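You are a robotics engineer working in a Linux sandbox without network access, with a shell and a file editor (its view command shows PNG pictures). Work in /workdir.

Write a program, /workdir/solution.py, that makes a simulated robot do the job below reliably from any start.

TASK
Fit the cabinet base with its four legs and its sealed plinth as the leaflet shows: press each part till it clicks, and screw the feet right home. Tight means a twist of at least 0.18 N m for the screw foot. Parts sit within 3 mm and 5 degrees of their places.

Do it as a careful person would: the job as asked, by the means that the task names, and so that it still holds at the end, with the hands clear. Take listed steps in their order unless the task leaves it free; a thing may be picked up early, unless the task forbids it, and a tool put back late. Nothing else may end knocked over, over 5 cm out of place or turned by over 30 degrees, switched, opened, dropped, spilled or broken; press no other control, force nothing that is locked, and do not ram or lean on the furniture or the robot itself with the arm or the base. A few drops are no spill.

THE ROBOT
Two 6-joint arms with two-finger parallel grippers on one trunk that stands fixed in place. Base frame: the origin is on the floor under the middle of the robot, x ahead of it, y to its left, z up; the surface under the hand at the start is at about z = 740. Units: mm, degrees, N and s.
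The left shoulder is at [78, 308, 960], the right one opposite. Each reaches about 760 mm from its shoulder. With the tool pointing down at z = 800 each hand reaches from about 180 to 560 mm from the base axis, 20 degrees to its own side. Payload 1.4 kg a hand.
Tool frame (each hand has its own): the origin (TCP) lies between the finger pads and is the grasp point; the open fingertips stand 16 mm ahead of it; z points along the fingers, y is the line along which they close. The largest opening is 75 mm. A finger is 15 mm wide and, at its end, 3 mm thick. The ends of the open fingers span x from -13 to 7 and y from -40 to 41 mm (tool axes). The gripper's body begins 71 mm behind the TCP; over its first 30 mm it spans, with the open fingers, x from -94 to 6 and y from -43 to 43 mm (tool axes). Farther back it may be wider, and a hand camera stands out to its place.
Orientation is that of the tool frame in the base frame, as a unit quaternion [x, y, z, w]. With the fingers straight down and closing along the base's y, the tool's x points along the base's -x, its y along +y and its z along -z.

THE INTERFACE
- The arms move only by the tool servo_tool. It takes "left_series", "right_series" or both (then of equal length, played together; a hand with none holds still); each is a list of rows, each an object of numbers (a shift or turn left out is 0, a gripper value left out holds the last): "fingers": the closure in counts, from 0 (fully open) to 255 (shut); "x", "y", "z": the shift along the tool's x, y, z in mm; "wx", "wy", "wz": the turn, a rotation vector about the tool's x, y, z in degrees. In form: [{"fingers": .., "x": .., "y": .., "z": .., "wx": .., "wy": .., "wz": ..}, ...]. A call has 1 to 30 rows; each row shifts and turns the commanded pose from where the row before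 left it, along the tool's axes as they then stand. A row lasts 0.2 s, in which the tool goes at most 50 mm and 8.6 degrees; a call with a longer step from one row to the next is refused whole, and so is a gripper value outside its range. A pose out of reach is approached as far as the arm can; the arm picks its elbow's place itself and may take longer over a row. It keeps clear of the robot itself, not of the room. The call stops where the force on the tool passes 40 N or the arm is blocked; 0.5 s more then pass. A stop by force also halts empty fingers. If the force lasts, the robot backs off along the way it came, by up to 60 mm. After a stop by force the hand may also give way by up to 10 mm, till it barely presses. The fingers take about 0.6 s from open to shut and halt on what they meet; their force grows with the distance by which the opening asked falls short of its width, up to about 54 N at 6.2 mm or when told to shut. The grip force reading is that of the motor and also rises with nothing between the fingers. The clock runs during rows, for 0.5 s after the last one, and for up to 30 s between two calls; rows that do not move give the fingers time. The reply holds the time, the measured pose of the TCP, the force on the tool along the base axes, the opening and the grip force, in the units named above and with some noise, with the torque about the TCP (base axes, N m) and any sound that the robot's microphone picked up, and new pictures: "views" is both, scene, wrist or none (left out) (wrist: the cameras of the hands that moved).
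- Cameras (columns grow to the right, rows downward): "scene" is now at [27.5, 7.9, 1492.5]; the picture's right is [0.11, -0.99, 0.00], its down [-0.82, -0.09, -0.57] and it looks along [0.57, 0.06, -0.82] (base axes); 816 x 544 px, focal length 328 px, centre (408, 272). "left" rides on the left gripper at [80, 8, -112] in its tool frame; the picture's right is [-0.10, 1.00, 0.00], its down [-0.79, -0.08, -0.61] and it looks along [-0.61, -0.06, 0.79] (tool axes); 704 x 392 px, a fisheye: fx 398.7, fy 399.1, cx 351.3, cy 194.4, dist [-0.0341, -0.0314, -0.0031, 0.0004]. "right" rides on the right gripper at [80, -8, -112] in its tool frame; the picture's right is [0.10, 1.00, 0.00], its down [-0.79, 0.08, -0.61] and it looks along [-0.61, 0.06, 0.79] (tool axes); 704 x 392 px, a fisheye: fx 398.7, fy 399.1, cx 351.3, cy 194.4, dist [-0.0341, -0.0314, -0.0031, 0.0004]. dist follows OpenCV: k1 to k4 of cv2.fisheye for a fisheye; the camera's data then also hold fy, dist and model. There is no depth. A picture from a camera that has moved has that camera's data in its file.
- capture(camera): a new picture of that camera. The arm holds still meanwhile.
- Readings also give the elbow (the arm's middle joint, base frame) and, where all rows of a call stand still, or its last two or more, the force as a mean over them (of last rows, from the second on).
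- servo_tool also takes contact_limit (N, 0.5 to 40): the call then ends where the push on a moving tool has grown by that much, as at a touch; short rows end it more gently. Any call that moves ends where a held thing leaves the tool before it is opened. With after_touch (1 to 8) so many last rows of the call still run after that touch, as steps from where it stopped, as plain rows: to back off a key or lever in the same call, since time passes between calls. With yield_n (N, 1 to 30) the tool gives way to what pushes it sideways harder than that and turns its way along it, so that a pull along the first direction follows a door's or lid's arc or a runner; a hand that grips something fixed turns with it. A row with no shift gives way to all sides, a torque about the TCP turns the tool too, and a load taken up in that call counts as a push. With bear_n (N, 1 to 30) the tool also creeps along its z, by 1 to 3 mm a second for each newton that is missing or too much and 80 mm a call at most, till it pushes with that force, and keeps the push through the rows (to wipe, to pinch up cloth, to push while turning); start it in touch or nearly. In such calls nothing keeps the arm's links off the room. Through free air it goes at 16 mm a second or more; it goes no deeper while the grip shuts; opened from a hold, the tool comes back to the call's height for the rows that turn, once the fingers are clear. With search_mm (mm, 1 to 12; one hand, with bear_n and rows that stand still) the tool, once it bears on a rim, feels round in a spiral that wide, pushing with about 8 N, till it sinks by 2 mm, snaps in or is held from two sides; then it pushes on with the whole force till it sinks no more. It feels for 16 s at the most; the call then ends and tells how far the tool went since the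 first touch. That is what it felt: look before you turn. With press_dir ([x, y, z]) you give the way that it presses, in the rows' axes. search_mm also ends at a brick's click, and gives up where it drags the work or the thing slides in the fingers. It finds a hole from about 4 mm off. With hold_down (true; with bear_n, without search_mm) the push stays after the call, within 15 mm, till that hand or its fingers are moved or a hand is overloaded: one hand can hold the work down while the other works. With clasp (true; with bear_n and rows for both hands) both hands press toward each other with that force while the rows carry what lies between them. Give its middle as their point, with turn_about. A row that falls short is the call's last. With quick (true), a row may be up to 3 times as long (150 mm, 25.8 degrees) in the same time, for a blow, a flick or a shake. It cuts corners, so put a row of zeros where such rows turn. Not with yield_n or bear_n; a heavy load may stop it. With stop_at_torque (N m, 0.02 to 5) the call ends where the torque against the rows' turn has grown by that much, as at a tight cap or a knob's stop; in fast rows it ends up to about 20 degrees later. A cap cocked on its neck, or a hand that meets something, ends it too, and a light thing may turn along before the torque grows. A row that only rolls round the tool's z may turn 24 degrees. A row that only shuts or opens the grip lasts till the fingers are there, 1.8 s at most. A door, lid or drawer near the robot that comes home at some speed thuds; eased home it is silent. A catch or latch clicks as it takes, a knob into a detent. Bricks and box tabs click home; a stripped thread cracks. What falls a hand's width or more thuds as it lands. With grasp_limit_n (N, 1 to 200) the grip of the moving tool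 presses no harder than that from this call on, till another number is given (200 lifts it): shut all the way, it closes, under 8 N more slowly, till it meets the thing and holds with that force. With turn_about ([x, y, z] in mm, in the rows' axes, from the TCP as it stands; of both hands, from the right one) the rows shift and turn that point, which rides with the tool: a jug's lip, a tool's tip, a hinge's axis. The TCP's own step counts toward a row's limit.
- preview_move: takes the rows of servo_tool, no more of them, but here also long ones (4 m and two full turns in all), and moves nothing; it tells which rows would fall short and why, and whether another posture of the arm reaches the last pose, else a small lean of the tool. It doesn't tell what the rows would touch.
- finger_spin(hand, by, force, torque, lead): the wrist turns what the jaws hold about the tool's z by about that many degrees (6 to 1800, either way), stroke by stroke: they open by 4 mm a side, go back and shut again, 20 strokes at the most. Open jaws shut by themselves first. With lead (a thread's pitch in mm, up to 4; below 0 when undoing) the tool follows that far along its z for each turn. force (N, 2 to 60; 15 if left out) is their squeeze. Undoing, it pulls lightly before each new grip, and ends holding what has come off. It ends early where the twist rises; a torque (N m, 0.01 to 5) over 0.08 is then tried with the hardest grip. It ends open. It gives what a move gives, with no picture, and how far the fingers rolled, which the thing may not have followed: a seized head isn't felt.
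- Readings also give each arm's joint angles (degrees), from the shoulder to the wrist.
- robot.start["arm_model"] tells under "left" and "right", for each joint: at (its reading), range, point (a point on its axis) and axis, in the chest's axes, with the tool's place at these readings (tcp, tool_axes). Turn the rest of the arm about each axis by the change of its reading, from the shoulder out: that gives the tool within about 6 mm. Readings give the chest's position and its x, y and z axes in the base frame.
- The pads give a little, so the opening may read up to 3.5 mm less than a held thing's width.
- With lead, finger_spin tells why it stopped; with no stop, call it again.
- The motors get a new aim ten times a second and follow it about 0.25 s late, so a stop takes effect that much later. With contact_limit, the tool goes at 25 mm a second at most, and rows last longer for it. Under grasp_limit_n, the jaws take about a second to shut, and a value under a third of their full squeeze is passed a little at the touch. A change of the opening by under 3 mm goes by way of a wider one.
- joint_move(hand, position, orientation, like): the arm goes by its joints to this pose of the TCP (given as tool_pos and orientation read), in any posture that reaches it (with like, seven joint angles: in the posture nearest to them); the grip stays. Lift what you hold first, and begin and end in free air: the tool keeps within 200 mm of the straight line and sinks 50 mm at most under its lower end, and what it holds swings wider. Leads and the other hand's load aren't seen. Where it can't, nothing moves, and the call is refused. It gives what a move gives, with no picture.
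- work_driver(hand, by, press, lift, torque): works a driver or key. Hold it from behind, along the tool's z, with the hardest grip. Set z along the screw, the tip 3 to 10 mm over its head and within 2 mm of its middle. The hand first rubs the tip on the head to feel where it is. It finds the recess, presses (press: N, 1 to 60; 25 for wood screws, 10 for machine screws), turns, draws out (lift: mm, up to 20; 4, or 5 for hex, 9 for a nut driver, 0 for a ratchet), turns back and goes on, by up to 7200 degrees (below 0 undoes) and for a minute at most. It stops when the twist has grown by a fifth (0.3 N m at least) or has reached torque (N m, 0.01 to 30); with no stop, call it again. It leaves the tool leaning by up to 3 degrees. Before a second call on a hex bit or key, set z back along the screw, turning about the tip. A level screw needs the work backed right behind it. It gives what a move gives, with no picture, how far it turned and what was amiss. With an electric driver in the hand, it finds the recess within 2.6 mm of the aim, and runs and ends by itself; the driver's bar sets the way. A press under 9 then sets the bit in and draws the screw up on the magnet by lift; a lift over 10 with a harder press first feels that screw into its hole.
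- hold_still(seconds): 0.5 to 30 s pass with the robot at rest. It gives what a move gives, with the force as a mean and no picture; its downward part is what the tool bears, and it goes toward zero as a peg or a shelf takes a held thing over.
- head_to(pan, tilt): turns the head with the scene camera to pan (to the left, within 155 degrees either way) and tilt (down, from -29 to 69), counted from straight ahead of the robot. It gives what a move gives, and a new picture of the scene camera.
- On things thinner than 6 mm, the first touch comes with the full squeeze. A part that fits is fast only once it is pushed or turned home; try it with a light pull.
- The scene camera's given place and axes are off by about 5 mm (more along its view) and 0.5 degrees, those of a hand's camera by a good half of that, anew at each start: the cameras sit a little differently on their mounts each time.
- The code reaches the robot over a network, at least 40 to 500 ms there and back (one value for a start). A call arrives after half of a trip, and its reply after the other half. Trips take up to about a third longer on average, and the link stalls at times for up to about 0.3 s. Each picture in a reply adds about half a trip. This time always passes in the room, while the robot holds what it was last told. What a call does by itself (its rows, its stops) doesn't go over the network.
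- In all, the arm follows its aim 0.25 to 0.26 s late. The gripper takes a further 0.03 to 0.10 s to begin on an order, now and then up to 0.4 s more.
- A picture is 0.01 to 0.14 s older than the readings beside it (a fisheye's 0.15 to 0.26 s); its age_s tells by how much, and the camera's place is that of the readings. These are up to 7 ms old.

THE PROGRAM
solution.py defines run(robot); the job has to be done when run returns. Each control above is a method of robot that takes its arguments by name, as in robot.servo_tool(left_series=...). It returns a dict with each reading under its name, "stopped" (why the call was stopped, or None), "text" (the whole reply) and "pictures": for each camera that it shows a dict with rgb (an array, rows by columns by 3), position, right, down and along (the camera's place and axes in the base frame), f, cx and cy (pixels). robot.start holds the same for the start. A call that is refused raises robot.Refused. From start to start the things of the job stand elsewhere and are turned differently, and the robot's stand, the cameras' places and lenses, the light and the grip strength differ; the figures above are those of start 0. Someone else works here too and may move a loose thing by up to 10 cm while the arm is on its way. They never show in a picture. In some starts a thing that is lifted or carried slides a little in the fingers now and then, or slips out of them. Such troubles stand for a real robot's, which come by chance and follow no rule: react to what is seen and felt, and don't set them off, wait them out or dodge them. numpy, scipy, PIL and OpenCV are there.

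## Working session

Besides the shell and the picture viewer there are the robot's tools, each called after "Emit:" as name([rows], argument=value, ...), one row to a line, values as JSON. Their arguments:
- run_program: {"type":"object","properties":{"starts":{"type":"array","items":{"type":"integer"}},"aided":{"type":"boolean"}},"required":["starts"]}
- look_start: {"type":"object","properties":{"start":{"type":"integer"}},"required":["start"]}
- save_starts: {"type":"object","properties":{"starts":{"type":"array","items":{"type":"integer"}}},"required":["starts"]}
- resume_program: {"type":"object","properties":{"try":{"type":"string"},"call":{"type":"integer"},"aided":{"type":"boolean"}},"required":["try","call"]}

Start 0 reads:
t: 0.0
left_tool_pos: [291.0, 419.0, 991.6]
left_orientation: [-0.001, 1.0, 0.005, -0.003]
left_force: [0.0, -0.5, -0.1]
left_torque: [0.01, 0.02, 0.01]
left_grip_width: 75.0
left_grasp_force: 0.0
left_joint angles: [-23.1, 6.0, 0.0, 95.7, 78.3, 90.7, -23.0]
left_elbow: [104.0, 319.0, 1223.0]
right_tool_pos: [318.2, -232.9, 989.5]
right_orientation: [0.001, 1.0, 0.004, 0.001]
right_force: [0.5, -0.3, -0.2]
right_torque: [-0.01, 0.02, 0.0]
right_grip_width: 75.0
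right_grasp_force: 0.0
right_joint angles: [12.3, 8.0, 0.0, 93.8, 78.0, 89.6, 12.3]
right_elbow: [115.1, -287.9, 1221.0]
chest position: [0.1, -0.0, 960.0]
chest axes: [[1.0, -0.0004, 0.0], [0.0004, 1.0, 0.0], [0.0, 0.0, 1.0]]
head pan, tilt: [6.1, 55.1]
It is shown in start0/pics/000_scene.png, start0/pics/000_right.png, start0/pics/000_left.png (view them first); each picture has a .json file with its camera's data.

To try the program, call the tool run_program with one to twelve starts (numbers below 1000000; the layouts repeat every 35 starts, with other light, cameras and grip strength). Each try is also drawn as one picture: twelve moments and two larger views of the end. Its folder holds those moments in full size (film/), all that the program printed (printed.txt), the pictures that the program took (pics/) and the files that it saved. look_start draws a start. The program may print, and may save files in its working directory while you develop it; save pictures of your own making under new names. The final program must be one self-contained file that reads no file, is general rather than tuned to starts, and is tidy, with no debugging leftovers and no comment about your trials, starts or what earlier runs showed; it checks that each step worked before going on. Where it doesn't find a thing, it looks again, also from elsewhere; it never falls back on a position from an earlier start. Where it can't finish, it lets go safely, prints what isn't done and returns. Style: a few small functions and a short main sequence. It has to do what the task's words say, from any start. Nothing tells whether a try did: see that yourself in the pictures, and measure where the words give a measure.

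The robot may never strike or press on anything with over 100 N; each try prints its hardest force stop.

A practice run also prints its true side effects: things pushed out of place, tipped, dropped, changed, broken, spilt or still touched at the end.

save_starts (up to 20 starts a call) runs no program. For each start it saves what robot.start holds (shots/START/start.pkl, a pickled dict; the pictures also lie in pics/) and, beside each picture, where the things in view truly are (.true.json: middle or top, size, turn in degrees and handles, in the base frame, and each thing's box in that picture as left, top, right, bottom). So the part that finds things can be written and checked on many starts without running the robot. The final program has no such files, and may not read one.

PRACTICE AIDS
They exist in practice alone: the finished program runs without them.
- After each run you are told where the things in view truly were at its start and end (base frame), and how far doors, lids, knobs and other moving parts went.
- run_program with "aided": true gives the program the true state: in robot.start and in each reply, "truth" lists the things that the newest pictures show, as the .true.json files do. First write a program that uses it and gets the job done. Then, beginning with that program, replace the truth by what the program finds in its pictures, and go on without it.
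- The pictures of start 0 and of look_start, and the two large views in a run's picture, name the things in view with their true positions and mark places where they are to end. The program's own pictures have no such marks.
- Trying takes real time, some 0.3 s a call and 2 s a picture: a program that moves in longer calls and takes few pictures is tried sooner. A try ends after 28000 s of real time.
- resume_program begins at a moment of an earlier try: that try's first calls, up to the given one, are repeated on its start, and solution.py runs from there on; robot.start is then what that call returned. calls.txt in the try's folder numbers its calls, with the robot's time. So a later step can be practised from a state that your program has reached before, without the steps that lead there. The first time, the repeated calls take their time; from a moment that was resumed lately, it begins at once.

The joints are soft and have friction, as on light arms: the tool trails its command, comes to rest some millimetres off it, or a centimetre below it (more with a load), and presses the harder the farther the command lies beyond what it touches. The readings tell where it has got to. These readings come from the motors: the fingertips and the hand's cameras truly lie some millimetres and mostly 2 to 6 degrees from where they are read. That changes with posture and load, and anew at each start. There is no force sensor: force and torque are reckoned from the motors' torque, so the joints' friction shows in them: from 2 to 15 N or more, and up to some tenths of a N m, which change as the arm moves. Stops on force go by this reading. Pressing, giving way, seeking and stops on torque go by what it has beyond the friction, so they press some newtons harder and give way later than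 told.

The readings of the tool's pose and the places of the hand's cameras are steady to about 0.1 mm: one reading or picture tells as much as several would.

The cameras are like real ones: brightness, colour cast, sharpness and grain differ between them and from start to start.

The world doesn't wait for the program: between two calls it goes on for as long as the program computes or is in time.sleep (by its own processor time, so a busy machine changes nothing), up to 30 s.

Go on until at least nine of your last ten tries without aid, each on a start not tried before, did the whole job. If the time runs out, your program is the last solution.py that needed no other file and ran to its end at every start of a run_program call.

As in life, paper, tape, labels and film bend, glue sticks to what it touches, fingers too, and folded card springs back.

```bash
cd /workdir; ls -laR . | head -50; cat start0/pics/*.json; nproc; free -g
```

```text
.:
total 16
drwxr-xr-x  4 agent agent 4096 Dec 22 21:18 .
drwxr-xr-x 22 root  root  4096 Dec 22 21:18 ..
drwxr-xr-x  2 agent agent 4096 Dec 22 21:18 pics
drwxr-xr-x  3 agent agent 4096 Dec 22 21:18 start0

./pics:
total 8
drwxr-xr-x 2 agent agent 4096 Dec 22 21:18 .
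drwxr-xr-x 4 agent agent 4096 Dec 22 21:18 ..

./start0:
total 12
drwxr-xr-x 3 agent agent 4096 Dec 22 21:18 .
drwxr-xr-x 4 agent agent 4096 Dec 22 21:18 ..
drwxr-xr-x 2 agent agent 4096 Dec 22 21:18 pics

./start0/pics:
total 1396
drwxr-xr-x 2 agent agent   4096 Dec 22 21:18 .
drwxr-xr-x 3 agent agent   4096 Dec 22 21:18 ..
-rw-r--r-- 1 agent agent    272 Jan  1  1970 000_left.json
-rw-r--r-- 1 agent agent 365557 Jan  1  1970 000_left.png
-rw-r--r-- 1 agent agent    273 Jan  1  1970 000_right.json
-rw-r--r-- 1 agent agent 360129 Jan  1  1970 000_right.png
-rw-r--r-- 1 agent agent    192 Jan  1  1970 000_scene.json
-rw-r--r-- 1 agent agent 677996 Jan  1  1970 000_scene.png
{"position": [212.1, 424.7, 1103.1], "right": [0.0957, 0.9954, 0.0096], "down": [0.7906, -0.082, 0.6068], "along": [0.6048, -0.0505, -0.7948], "f": 398.7, "cx": 351.3, "cy": 194.4, "fy": 399.1, "dist": [-0.0341, -0.0314, -0.0031, 0.0004], "model": "fisheye", "age_s": 0.2}{"position": [238.5, -241.2, 1100.7], "right": [-0.0959, 0.9954, 0.0076], "down": [0.7866, 0.0711, 0.6134], "along": [0.61, 0.0648, -0.7897], "f": 398.7, "cx": 351.3, "cy": 194.4, "fy": 399.1, "dist": [-0.0341, -0.0314, -0.0031, 0.0004], "model": "fisheye", "age_s": 0.226}{"position": [27.5, 7.9, 1492.5], "right": [0.1066, -0.9943, 0.0], "down": [-0.8158, -0.0875, -0.5717], "along": [0.5684, 0.061, -0.8205], "f": 327.9, "cx": 408.0, "cy": 272.0, "age_s": 0.043}2
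               total        used        free      shared  buff/cache   available
Mem:               3           0           3           0           0           3
Swap:              0           0           0
```

View /workdir/start0/pics/000_scene.png

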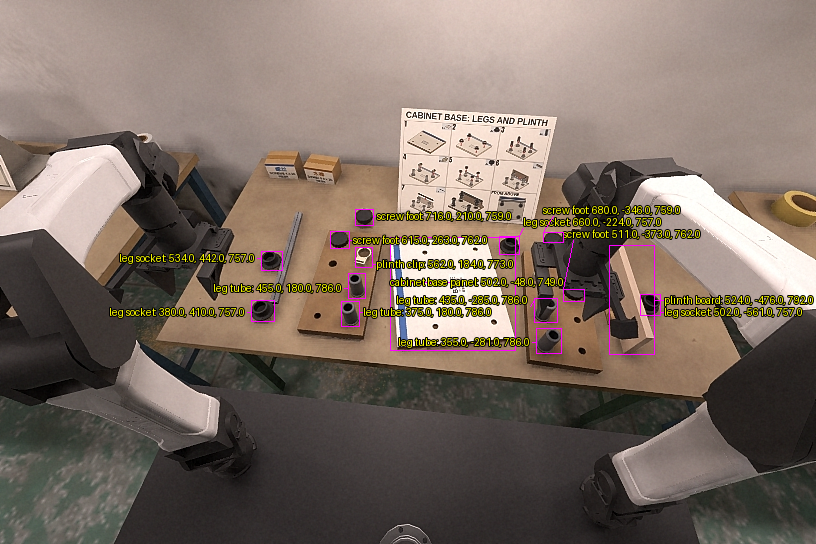

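View /workdir/start0/pics/000_right.png

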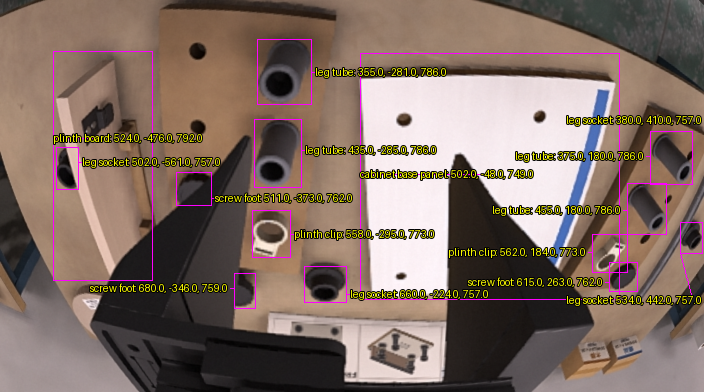

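View /workdir/start0/pics/000_left.png

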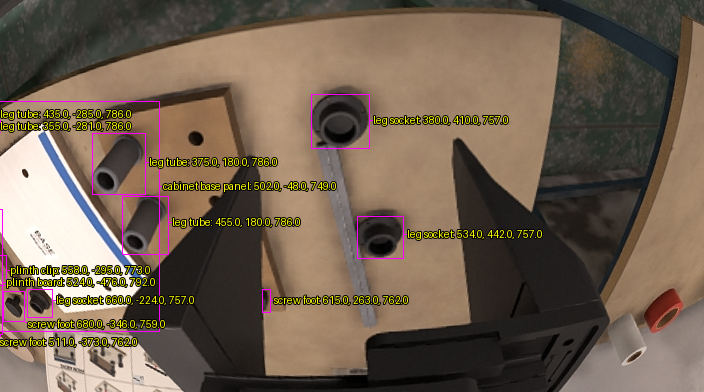

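Emit:
save_starts(starts=[0,1,2,3,4,5,6,7,8,9,10,11,12,13,14,15,16,17,18,19])

```text
shots/0: start.pkl, pics/000_scene.true.json, pics/000_right.true.json, pics/000_left.true.json
shots/1: start.pkl, pics/000_scene.true.json, pics/000_right.true.json, pics/000_left.true.json
shots/2: start.pkl, pics/000_scene.true.json, pics/000_right.true.json, pics/000_left.true.json
shots/3: start.pkl, pics/000_scene.true.json, pics/000_right.true.json, pics/000_left.true.json
shots/4: start.pkl, pics/000_scene.true.json, pics/000_right.true.json, pics/000_left.true.json
shots/5: start.pkl, pics/000_scene.true.json, pics/000_right.true.json, pics/000_left.true.json
shots/6: start.pkl, pics/000_scene.true.json, pics/000_right.true.json, pics/000_left.true.json
shots/7: start.pkl, pics/000_scene.true.json, pics/000_right.true.json, pics/000_left.true.json
shots/8: start.pkl, pics/000_scene.true.json, pics/000_right.true.json, pics/000_left.true.json
shots/9: start.pkl, pics/000_scene.true.json, pics/000_right.true.json, pics/000_left.true.json
shots/10: start.pkl, pics/000_scene.true.json, pics/000_right.true.json, pics/000_left.true.json
shots/11: start.pkl, pics/000_scene.true.json, pics/000_right.true.json, pics/000_left.true.json
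shots/12: start.pkl, pics/000_scene.true.json, pics/000_right.true.json, pics/000_left.true.json
shots/13: start.pkl, pics/000_scene.true.json, pics/000_right.true.json, pics/000_left.true.json
shots/14: start.pkl, pics/000_scene.true.json, pics/000_right.true.json, pics/000_left.true.json
shots/15: start.pkl, pics/000_scene.true.json, pics/000_right.true.json, pics/000_left.true.json
shots/16: start.pkl, pics/000_scene.true.json, pics/000_right.true.json, pics/000_left.true.json
shots/17: start.pkl, pics/000_scene.true.json, pics/000_right.true.json, pics/000_left.true.json
shots/18: start.pkl, pics/000_scene.true.json, pics/000_right.true.json, pics/000_left.true.json
shots/19: start.pkl, pics/000_scene.true.json, pics/000_right.true.json, pics/000_left.true.json
```

```bash
cd /workdir; python3 -c "
from PIL import Image
im=Image.open('start0/pics/000_scene.png').crop((390,100,570,240)).resize((1260,980),Image.LANCZOS); im.save('/tmp/a.png')"; python3 -V; pip list 2>/dev/null
```

```text
Python 3.13.15
```

View /tmp/a.png

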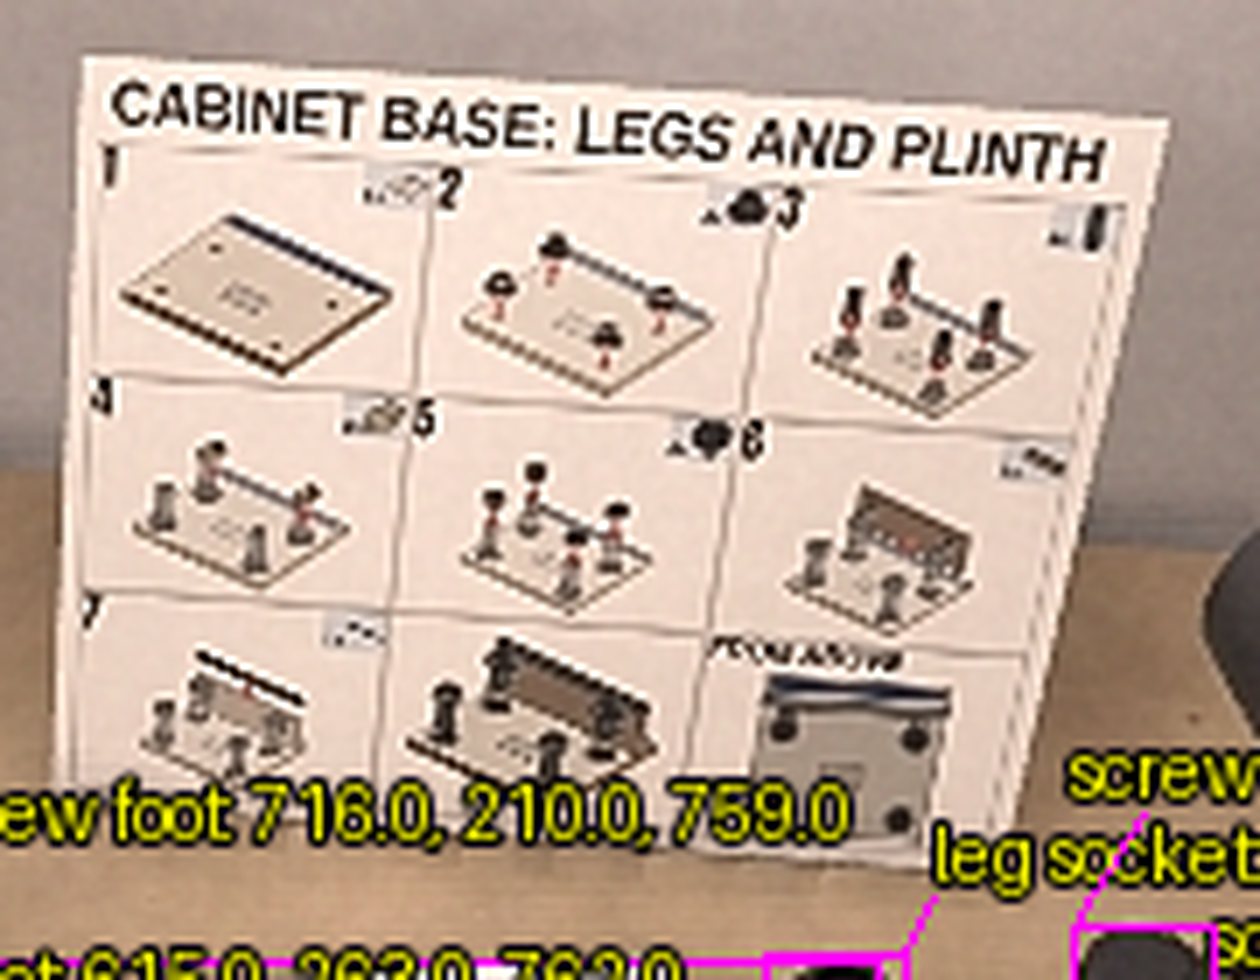

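Emit:
save_starts(starts=[20,21,22,23,24,25,26,27,28,29,30,31,32,33,34])

```text
shots/20: start.pkl, pics/000_scene.true.json, pics/000_right.true.json, pics/000_left.true.json
shots/21: start.pkl, pics/000_scene.true.json, pics/000_right.true.json, pics/000_left.true.json
shots/22: start.pkl, pics/000_scene.true.json, pics/000_right.true.json, pics/000_left.true.json
shots/23: start.pkl, pics/000_scene.true.json, pics/000_right.true.json, pics/000_left.true.json
shots/24: start.pkl, pics/000_scene.true.json, pics/000_right.true.json, pics/000_left.true.json
shots/25: start.pkl, pics/000_scene.true.json, pics/000_right.true.json, pics/000_left.true.json
shots/26: start.pkl, pics/000_scene.true.json, pics/000_right.true.json, pics/000_left.true.json
shots/27: start.pkl, pics/000_scene.true.json, pics/000_right.true.json, pics/000_left.true.json
shots/28: start.pkl, pics/000_scene.true.json, pics/000_right.true.json, pics/000_left.true.json
shots/29: start.pkl, pics/000_scene.true.json, pics/000_right.true.json, pics/000_left.true.json
shots/30: start.pkl, pics/000_scene.true.json, pics/000_right.true.json, pics/000_left.true.json
shots/31: start.pkl, pics/000_scene.true.json, pics/000_right.true.json, pics/000_left.true.json
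shots/32: start.pkl, pics/000_scene.true.json, pics/000_right.true.json, pics/000_left.true.json
shots/33: start.pkl, pics/000_scene.true.json, pics/000_right.true.json, pics/000_left.true.json
shots/34: start.pkl, pics/000_scene.true.json, pics/000_right.true.json, pics/000_left.true.json
```

```bash
cd /workdir; cat shots/0/pics/000_scene.true.json; echo; python3 -c "
import pickle,numpy,scipy,cv2,PIL
print(numpy.__version__,scipy.__version__,cv2.__version__,PIL.__version__)
s=pickle.load(open('shots/0/start.pkl','rb'))
for k,v in s.items():
    if k=='pictures':
        for c,p in v.items(): print(c,{a:b for a,b in p.items() if a!='rgb'})
    else: print(k,':',v)
"; ls shots/0/pics; python3 -c "import matplotlib" ; python3 -c "import torch"; python3 -c "import sklearn"; which gcc g++ cc
```

```text
{"time_s": 0.0, "things": [{"name": "cabinet base panel", "centre": [502.0, -48.0, 749.0], "size": [320.0, 280.0, 18.0], "yaw": 11.0, "tilt": 0, "foot_top_z": [740.0, 758.0], "box": [390, 237, 515, 350]}, {"name": "plinth clip", "centre": [562.0, 184.0, 773.0], "size": [40.0, 57.0, 16.0], "yaw": 80.0, "tilt": 0, "foot_top_z": [765.0, 781.0], "box": [355, 247, 372, 267]}, {"name": "plinth clip", "centre": [558.0, -295.0, 773.0], "size": [40.0, 57.0, 16.0], "yaw": -105.0, "tilt": 0, "foot_top_z": [765.0, 781.0]}, {"name": "plinth board", "centre": [524.0, -476.0, 792.0], "size": [320.0, 26.0, 92.0], "yaw": 179.0, "tilt": 0, "foot_top_z": [746.0, 838.0], "box": [609, 245, 654, 354]}, {"name": "leg socket", "centre": [534.0, 442.0, 757.0], "size": [56.0, 56.0, 35.0], "yaw": -15.0, "tilt": 0, "foot_top_z": [740.0, 775.0], "box": [261, 251, 282, 270]}, {"name": "leg tube", "centre": [375.0, 180.0, 786.0], "size": [38.0, 38.0, 78.0], "yaw": -90.0, "tilt": 0, "foot_top_z": [747.0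, 825.0], "box": [341, 301, 359, 326]}, {"name": "screw foot", "centre": [615.0, 263.0, 762.0], "size": [52.0, 52.0, 38.0], "yaw": 89.0, "tilt": 0, "foot_top_z": [743.0, 781.0], "box": [330, 231, 349, 248]}, {"name": "leg socket", "centre": [502.0, -561.0, 757.0], "size": [56.0, 56.0, 35.0], "yaw": -85.0, "tilt": 0, "foot_top_z": [740.0, 775.0], "box": [640, 294, 660, 315]}, {"name": "leg tube", "centre": [355.0, -281.0, 786.0], "size": [38.0, 38.0, 78.0], "yaw": -93.0, "tilt": 0, "foot_top_z": [747.0, 825.0], "box": [536, 328, 561, 353]}, {"name": "screw foot", "centre": [511.0, -373.0, 762.0], "size": [52.0, 52.0, 38.0], "yaw": -93.0, "tilt": 0, "foot_top_z": [743.0, 781.0], "box": [563, 289, 584, 301]}, {"name": "leg socket", "centre": [380.0, 410.0, 757.0], "size": [56.0, 56.0, 35.0], "yaw": -25.0, "tilt": 0, "foot_top_z": [740.0, 775.0], "box": [251, 300, 274, 321]}, {"name": "leg tube", "centre": [455.0, 180.0, 786.0], "size": [38.0, 38.0, 78.0], "yaw": -90.0, "tilt": 0, "foot_top_z": [747.0, 825.0], "box": [348, 273, 365, 298]}, {"name": "screw foot", "centre": [716.0, 210.0, 759.0], "size": [52.0, 52.0, 38.0], "yaw": 154.0, "tilt": 0, "foot_top_z": [740.0, 778.0], "box": [355, 209, 373, 225]}, {"name": "leg socket", "centre": [660.0, -224.0, 757.0], "size": [56.0, 56.0, 35.0], "yaw": -136.0, "tilt": 0, "foot_top_z": [740.0, 775.0], "box": [499, 236, 519, 254]}, {"name": "leg tube", "centre": [435.0, -285.0, 786.0], "size": [38.0, 38.0, 78.0], "yaw": -93.0, "tilt": 0, "foot_top_z": [747.0, 825.0], "box": [534, 298, 557, 322]}, {"name": "screw foot", "centre": [680.0, -346.0, 759.0], "size": [52.0, 52.0, 38.0], "yaw": 89.0, "tilt": 0, "foot_top_z": [740.0, 778.0], "box": [543, 232, 563, 242]}]}
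2.3.5 1.16.1 4.12.0 12.3.0
stopped : None
text : t: 0.0
left_tool_pos: [291.0, 419.0, 991.6]
left_orientation: [-0.001, 1.0, 0.005, -0.003]
left_force: [0.0, -0.5, -0.1]
left_torque: [0.01, 0.02, 0.01]
left_grip_width: 75.0
left_grasp_force: 0.0
left_joint angles: [-23.1, 6.0, 0.0, 95.7, 78.3, 90.7, -23.0]
left_elbow: [104.0, 319.0, 1223.0]
right_tool_pos: [318.2, -232.9, 989.5]
right_orientation: [0.001, 1.0, 0.004, 0.001]
right_force: [0.5, -0.3, -0.2]
right_torque: [-0.01, 0.02, 0.0]
right_grip_width: 75.0
right_grasp_force: 0.0
right_joint angles: [12.3, 8.0, 0.0, 93.8, 78.0, 89.6, 12.3]
right_elbow: [115.1, -287.9, 1221.0]
chest position: [0.1, -0.0, 960.0]
chest axes: [[1.0, -0.0004, 0.0], [0.0004, 1.0, 0.0], [0.0, 0.0, 1.0]]
head pan, tilt: [6.1, 55.1]
t : 0.0
left_tool_pos : [291.0, 419.0, 991.6]
left_orientation : [-0.001, 1.0, 0.005, -0.003]
left_force : [0.0, -0.5, -0.1]
left_torque : [0.01, 0.02, 0.01]
left_grip_width : 75.0
left_grasp_force : 0.0
left_joint angles : [-23.1, 6.0, 0.0, 95.7, 78.3, 90.7, -23.0]
left_elbow : [104.0, 319.0, 1223.0]
right_tool_pos : [318.2, -232.9, 989.5]
right_orientation : [0.001, 1.0, 0.004, 0.001]
right_force : [0.5, -0.3, -0.2]
right_torque : [-0.01, 0.02, 0.0]
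right_grip_width : 75.0
right_grasp_force : 0.0
right_joint angles : [12.3, 8.0, 0.0, 93.8, 78.0, 89.6, 12.3]
right_elbow : [115.1, -287.9, 1221.0]
chest position : [0.1, -0.0, 960.0]
chest axes : [[1.0, -0.0004, 0.0], [0.0004, 1.0, 0.0], [0.0, 0.0, 1.0]]
head pan, tilt : [6.1, 55.1]
scene {'position': array([  27.5,    7.9, 1492.5]), 'right': array([ 0.1066, -0.9943,  0.    ]), 'down': array([-0.8158, -0.0875, -0.5717]), 'along': array([ 0.5684,  0.061 , -0.8205]), 'f': 327.9, 'cx': 408.0, 'cy': 272.0, 'age_s': 0.043}
right {'position': array([ 238.5, -241.2, 1100.7]), 'right': array([-0.0959,  0.9954,  0.0076]), 'down': array([0.7866, 0.0711, 0.6134]), 'along': array([ 0.61  ,  0.0648, -0.7897]), 'f': 398.7, 'cx': 351.3, 'cy': 194.4, 'fy': 399.1, 'dist': array([-0.0341, -0.0314, -0.0031,  0.0004]), 'model': 'fisheye', 'age_s': 0.226}
left {'position': array([ 212.1,  424.7, 1103.1]), 'right': array([0.0957, 0.9954, 0.0096]), 'down': array([ 0.7906, -0.082 ,  0.6068]), 'along': array([ 0.6048, -0.0505, -0.7948]), 'f': 398.7, 'cx': 351.3, 'cy': 194.4, 'fy': 399.1, 'dist': array([-0.0341, -0.0314, -0.0031,  0.0004]), 'model': 'fisheye', 'age_s': 0.2}
arm_model : {'left': {'at': [-23.1, 5.98, 0.0, 95.7, 78.34, 90.67, -22.96], 'range': [[-148.0, 173.0], [-88.0, 118.0], [0.0, 0.0], [2.0, 175.0], [-88.0, 88.0], [2.0, 178.0], [-118.0, 118.0]], 'point': [[60.0, 300.0, -40.9], [78.4, 307.8, 0.0], [78.4, 307.8, 0.0], [103.7, 318.6, 262.6], [335.6, 417.5, 271.7], [371.9, 433.0, 197.7], [335.4, 417.9, 162.4]], 'axis': [[0.0, 0.0, -1.0], [-0.3923, 0.9198, 0.0], [0.0, 0.0, 0.0], [-0.3923, 0.9198, 0.0], [-0.3923, 0.9198, 0.0], [0.9198, 0.3923, -0.0004], [0.005, -0.0106, 0.9999]], 'slides': [False, False, False, False, False, False, False], 'tcp': [290.7, 419.2, 31.6], 'tool_axes': [[-1.0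, -0.0024, 0.0049], [-0.0024, 0.9999, 0.0106], [-0.005, 0.0106, -0.9999]]}, 'right': {'at': [12.28, 8.01, 0.0, 93.84, 77.96, 89.56, 12.34], 'range': [[-148.0, 173.0], [-88.0, 118.0], [0.0, 0.0], [2.0, 175.0], [-88.0, 88.0], [2.0, 178.0], [-118.0, 118.0]], 'point': [[60.0, -300.0, -40.9], [79.5, -295.7, 0.0], [79.5, -295.7, 0.0], [115.5, -287.9, 261.4], [361.8, -234.3, 269.8], [400.6, -225.9, 196.0], [362.1, -234.0, 160.5]], 'axis': [[0.0, 0.0, 1.0], [-0.2127, 0.9771, 0.0], [0.0, 0.0, 0.0], [-0.2127, 0.9771, 0.0], [-0.2127, 0.9771, 0.0], [-0.9771, -0.2127, -0.0034], [0.0017, 0.0082, -1.0]], 'slides': [False, False, False, False, False, False, False], 'tcp': [318.3, -232.8, 29.5], 'tool_axes': [[-1.0, 0.0011, -0.0017], [0.0011, 1.0, 0.0082], [0.0017, 0.0082, -1.0]]}}
000_left.json
000_left.png
000_left.true.json
000_right.json
000_right.png
000_right.true.json
000_scene.json
000_scene.png
000_scene.true.jsonTraceback (most recent call last):
  File "<string>", line 1, in <module>
    import matplotlib
ModuleNotFoundError: No module named 'matplotlib'
Traceback (most recent call last):
  File "<string>", line 1, in <module>
    import torch
ModuleNotFoundError: No module named 'torch'
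Traceback (most recent call last):
  File "<string>", line 1, in <module>
    import sklearn
ModuleNotFoundError: No module named 'sklearn'
which: no gcc in (/usr/local/sbin:/usr/local/bin:/usr/sbin:/usr/bin:/sbin:/bin)
which: no g++ in (/usr/local/sbin:/usr/local/bin:/usr/sbin:/usr/bin:/sbin:/bin)
which: no cc in (/usr/local/sbin:/usr/local/bin:/usr/sbin:/usr/bin:/sbin:/bin)
```

```bash
cd /workdir; mkdir -p dev; cat > dev/mont.py <<'E'
import sys,cv2,numpy as np
def montage(ims,cols,path,labels=None):
    h=max(i.shape[0] for i in ims); w=max(i.shape[1] for i in ims)
    rows=(len(ims)+cols-1)//cols
    out=np.zeros((rows*h,cols*w,3),np.uint8)
    for k,i in enumerate(ims):
        r,c=divmod(k,cols); out[r*h:r*h+i.shape[0],c*w:c*w+i.shape[1]]=i
        if labels: cv2.putText(out,str(labels[k]),(c*w+4,r*h+18),0,0.6,(0,255,255),2)
    cv2.imwrite(path,out)
if __name__=='__main__':
    cols=int(sys.argv[1]); sc=float(sys.argv[2]); fs=sys.argv[3:]
    montage([cv2.resize(cv2.imread(f),None,fx=sc,fy=sc,interpolation=cv2.INTER_AREA if sc<1 else cv2.INTER_CUBIC) for f in fs],cols,'/tmp/m.png',[f.split('/')[-1] for f in fs])
E
python3 -c "
import sys; sys.path.insert(0,'dev')
from mont import *
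for j in range(3):
    ks=list(range(j*12,min(35,j*12+12)))
    montage([cv2.imread(f'shots/{k}/pics/000_scene.png')[70:430,90:730] for k in ks],3,f'/tmp/m{j}.png',ks)
"
python3 -c "
import json,pickle
for k in range(35):
    th={}
    for c in ['scene','left','right']:
        for t in json.load(open(f'shots/{k}/pics/000_{c}.true.json'))['things']:
            th[(t['name'],tuple(t['centre']))]=t
    s=pickle.load(open(f'shots/{k}/start.pkl','rb'))
    print(k,s['chest position'],s['head pan, tilt'],len(th))
    if k<12:
      for n in sorted(set(t['name'] for t in th.values())):
        print('   ',n,[t['size'] for t in th.values() if t['name']==n][0],[tuple(int(x) for x in t['centre'])+(int(t['yaw']),) for t in th.values() if t['name']==n])
"
```

```text
0 [0.1, -0.0, 960.0] [6.1, 55.1] 16
    cabinet base panel [320.0, 280.0, 18.0] [(502, -48, 749, 11)]
    leg socket [56.0, 56.0, 35.0] [(534, 442, 757, -15), (502, -561, 757, -85), (380, 410, 757, -25), (660, -224, 757, -136)]
    leg tube [38.0, 38.0, 78.0] [(375, 180, 786, -90), (355, -281, 786, -93), (455, 180, 786, -90), (435, -285, 786, -93)]
    plinth board [320.0, 26.0, 92.0] [(524, -476, 792, 179)]
    plinth clip [40.0, 57.0, 16.0] [(562, 184, 773, 80), (558, -295, 773, -105)]
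    screw foot [52.0, 52.0, 38.0] [(615, 263, 762, 89), (511, -373, 762, -93), (716, 210, 759, 154), (680, -346, 759, 89)]
1 [-0.1, -0.0, 960.0] [-6.0, 62.9] 16
    cabinet base panel [320.0, 280.0, 18.0] [(328, -54, 749, -90)]
    leg socket [56.0, 56.0, 35.0] [(373, 367, 765, -156), (197, -369, 771, -90), (505, 429, 757, 140), (413, -239, 770, 171)]
    leg tube [38.0, 38.0, 78.0] [(314, 221, 786, -92), (197, -284, 786, -90), (394, 218, 786, -92), (574, -230, 779, 49)]
    plinth board [320.0, 26.0, 92.0] [(363, -456, 792, -178)]
    plinth clip [40.0, 57.0, 16.0] [(501, 219, 773, 78), (372, -359, 773, -56)]
    screw foot [52.0, 52.0, 38.0] [(477, 301, 762, -92), (388, -581, 759, 68), (609, 302, 760, 2), (626, -347, 759, -168)]
2 [-0.0, 0.1, 960.1] [-4.1, 62.3] 16
    cabinet base panel [320.0, 280.0, 18.0] [(377, -26, 749, -85)]
    leg socket [56.0, 56.0, 35.0] [(297, 493, 757, -142), (228, -334, 771, -90), (551, 302, 757, -81), (541, -210, 757, 80)]
    leg tube [38.0, 38.0, 78.0] [(216, 233, 786, -91), (227, -249, 786, -90), (296, 232, 786, -91), (307, -249, 786, -90)]
    plinth board [320.0, 26.0, 92.0] [(335, -416, 792, -178)]
    plinth clip [40.0, 57.0, 16.0] [(403, 235, 773, 79), (431, -253, 773, -102)]
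    screw foot [52.0, 52.0, 38.0] [(377, 316, 762, -91), (256, -500, 759, -31), (547, 194, 759, 163), (468, -333, 762, -90)]
3 [-0.1, 0.0, 960.0] [-7.9, 63.9] 16
    cabinet base panel [320.0, 280.0, 18.0] [(329, -52, 749, -88)]
    leg socket [56.0, 56.0, 35.0] [(267, 418, 757, -122), (291, -235, 769, -175), (353, 318, 764, -63), (508, -271, 760, -55)]
    leg tube [38.0, 38.0, 78.0] [(214, 176, 786, -92), (225, -567, 779, -123), (294, 174, 786, -92), (534, -157, 779, 121)]
    plinth board [320.0, 26.0, 92.0] [(392, -455, 792, -178)]
    plinth clip [40.0, 57.0, 16.0] [(455, 171, 773, 33), (412, -284, 773, -100)]
    screw foot [52.0, 52.0, 38.0] [(377, 257, 762, -92), (372, -366, 762, -88), (648, 257, 759, -2), (388, -562, 759, -69)]
4 [0.2, -0.1, 960.1] [-18.1, 58.4] 16
    cabinet base panel [320.0, 280.0, 18.0] [(461, -109, 749, -95)]
    leg socket [56.0, 56.0, 35.0] [(491, 275, 758, 154), (275, -415, 771, -90), (259, 338, 757, 133), (289, -201, 758, 54)]
    leg tube [38.0, 38.0, 78.0] [(373, 376, 779, -70), (275, -330, 786, -90), (323, 125, 786, -92), (355, -330, 786, -90)]
    plinth board [320.0, 26.0, 92.0] [(414, -647, 786, 11)]
    plinth clip [40.0, 57.0, 16.0] [(482, 126, 773, -163), (478, -335, 773, -102)]
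    screw foot [52.0, 52.0, 38.0] [(406, 207, 762, -92), (529, -480, 758, 160), (641, 194, 759, 128), (601, -369, 759, -88)]
5 [-0.2, -0.1, 960.0] [0.6, 59.6] 16
    cabinet base panel [320.0, 280.0, 18.0] [(426, 54, 749, -83)]
    leg socket [56.0, 56.0, 35.0] [(325, 365, 771, -90), (302, -279, 771, -87), (339, 429, 758, 76), (382, -274, 771, -87)]
    leg tube [38.0, 38.0, 78.0] [(325, 280, 786, -90), (298, -194, 786, -87), (405, 280, 786, -90), (643, 132, 779, -61)]
    plinth board [320.0, 26.0, 92.0] [(445, -360, 792, 180)]
    plinth clip [40.0, 57.0, 16.0] [(563, 277, 773, -111), (518, -189, 773, 119)]
    screw foot [52.0, 52.0, 38.0] [(485, 365, 762, -90), (462, -270, 762, -87), (388, 534, 759, -179), (509, -452, 759, -9)]
6 [0.0, 0.0, 960.0] [3.7, 52.5] 16
    cabinet base panel [320.0, 280.0, 18.0] [(477, 3, 749, -90)]
    leg socket [56.0, 56.0, 35.0] [(543, 379, 757, 103), (289, -293, 771, -92), (613, 246, 757, 149), (369, -295, 771, -92)]
    leg tube [38.0, 38.0, 78.0] [(297, 225, 786, -91), (292, -208, 786, -92), (377, 223, 786, -91), (372, -210, 786, -92)]
    plinth board [320.0, 26.0, 92.0] [(490, -455, 792, -176)]
    plinth clip [40.0, 57.0, 16.0] [(498, 234, 773, 156), (438, -209, 773, 151)]
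    screw foot [52.0, 52.0, 38.0] [(458, 307, 762, -91), (449, -298, 762, -92), (359, 397, 759, -89), (657, -272, 759, -105)]
7 [-0.1, 0.1, 960.0] [-12.0, 59.4] 16
    cabinet base panel [320.0, 280.0, 18.0] [(426, -96, 749, -90)]
    leg socket [56.0, 56.0, 35.0] [(583, 361, 757, -73), (310, -417, 771, -88), (488, 336, 757, -58), (390, -414, 771, -88)]
    leg tube [38.0, 38.0, 78.0] [(306, 125, 786, -86), (307, -332, 786, -88), (386, 131, 786, -86), (386, -329, 786, -88)]
    plinth board [320.0, 26.0, 92.0] [(436, -535, 792, -173)]
    plinth clip [40.0, 57.0, 16.0] [(454, 154, 773, 63), (470, -397, 773, -46)]
    screw foot [52.0, 52.0, 38.0] [(671, 118, 759, 96), (637, -274, 759, -14), (716, 197, 759, 31), (613, -388, 760, 24)]
8 [0.1, -0.1, 960.1] [-8.4, 63.7] 16
    cabinet base panel [320.0, 280.0, 18.0] [(364, -41, 749, -87)]
    leg socket [56.0, 56.0, 35.0] [(430, 410, 757, -140), (276, -383, 771, -89), (575, 304, 760, 17), (211, -195, 758, -105)]
    leg tube [38.0, 38.0, 78.0] [(241, 359, 779, 16), (319, -586, 779, -85), (587, -24, 779, 9), (355, -297, 786, -89)]
    plinth board [320.0, 26.0, 92.0] [(386, -465, 792, 177)]
    plinth clip [40.0, 57.0, 16.0] [(514, 192, 773, -149), (424, -297, 773, 132)]
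    screw foot [52.0, 52.0, 38.0] [(435, 265, 762, -90), (436, -381, 762, -89), (673, 180, 759, -44), (577, -391, 760, -172)]
9 [0.1, 0.0, 960.0] [-11.0, 61.2] 16
    cabinet base panel [320.0, 280.0, 18.0] [(420, -44, 749, -86)]
    leg socket [56.0, 56.0, 35.0] [(318, 334, 757, -41), (276, -217, 758, 104), (535, 475, 758, 51), (604, -230, 760, 60)]
    leg tube [38.0, 38.0, 78.0] [(325, 180, 786, -90), (308, -284, 786, -86), (405, 180, 786, -90), (388, -277, 786, -86)]
    plinth board [320.0, 26.0, 92.0] [(491, -475, 792, 177)]
    plinth clip [40.0, 57.0, 16.0] [(559, 204, 773, -158), (386, -355, 773, -142)]
    screw foot [52.0, 52.0, 38.0] [(485, 265, 762, -90), (474, -356, 762, -86), (701, 190, 759, -113), (669, -382, 759, 15)]
10 [0.0, 0.0, 959.9] [-7.8, 62.6] 16
    cabinet base panel [320.0, 280.0, 18.0] [(353, -39, 749, -87)]
    leg socket [56.0, 56.0, 35.0] [(360, 402, 758, -83), (348, -539, 757, 10), (483, 394, 766, 4), (201, -216, 758, -173)]
    leg tube [38.0, 38.0, 78.0] [(225, 180, 786, -90), (237, -277, 786, -87), (548, 27, 779, -4), (317, -272, 786, -87)]
    plinth board [320.0, 26.0, 92.0] [(357, -457, 792, -180)]
    plinth clip [40.0, 57.0, 16.0] [(462, 184, 773, -53), (445, -336, 773, 43)]
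    screw foot [52.0, 52.0, 38.0] [(385, 265, 762, -90), (540, -260, 760, 175), (465, 265, 762, -90), (543, -373, 760, 147)]
11 [0.1, 0.1, 960.0] [-9.9, 63.8] 16
    cabinet base panel [320.0, 280.0, 18.0] [(320, -94, 749, -86)]
    leg socket [56.0, 56.0, 35.0] [(447, 324, 757, -69), (210, -405, 771, -94), (357, 311, 758, -13), (535, -190, 757, 23)]
    leg tube [38.0, 38.0, 78.0] [(225, 130, 786, -90), (216, -320, 786, -94), (305, 130, 786, -90), (296, -326, 786, -94)]
    plinth board [320.0, 26.0, 92.0] [(385, -521, 792, -177)]
    plinth clip [40.0, 57.0, 16.0] [(338, 212, 773, 113), (437, -350, 773, 56)]
    screw foot [52.0, 52.0, 38.0] [(663, 69, 759, -43), (370, -416, 762, -94), (465, 215, 762, -90), (549, -378, 759, 161)]
12 [0.0, 0.1, 960.0] [-6.6, 58.3] 16
13 [0.0, -0.1, 960.0] [2.9, 51.4] 16
14 [-0.0, -0.1, 959.9] [-8.6, 64.2] 16
15 [-0.0, 0.0, 960.2] [1.7, 60.0] 16
16 [-0.1, -0.2, 959.9] [-2.3, 61.6] 16
17 [0.2, -0.0, 959.8] [-1.0, 58.8] 16
18 [0.0, -0.1, 959.9] [-4.3, 66.8] 16
19 [0.1, 0.0, 959.8] [-2.2, 60.8] 16
20 [0.2, -0.2, 960.1] [-6.8, 60.3] 16
21 [-0.1, 0.2, 960.0] [-11.7, 61.4] 16
22 [0.0, 0.0, 960.1] [-12.8, 62.2] 16
23 [-0.0, 0.0, 960.1] [-3.3, 64.6] 16
24 [0.1, -0.1, 960.1] [-9.4, 64.7] 16
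25 [0.0, 0.0, 960.0] [8.4, 58.5] 16
26 [0.0, 0.1, 960.0] [-0.3, 61.2] 16
27 [0.0, 0.1, 960.0] [-8.2, 60.6] 16
28 [0.1, -0.1, 959.9] [-1.9, 58.5] 16
29 [0.0, -0.1, 960.0] [-2.6, 57.7] 16
30 [-0.1, 0.1, 960.1] [-18.5, 57.9] 16
31 [-0.0, -0.2, 960.2] [-2.8, 62.5] 16
32 [0.0, -0.2, 960.0] [-2.7, 56.4] 16
33 [0.0, -0.1, 959.9] [-2.0, 61.2] 16
34 [-0.1, 0.0, 960.2] [-8.3, 56.9] 16
```

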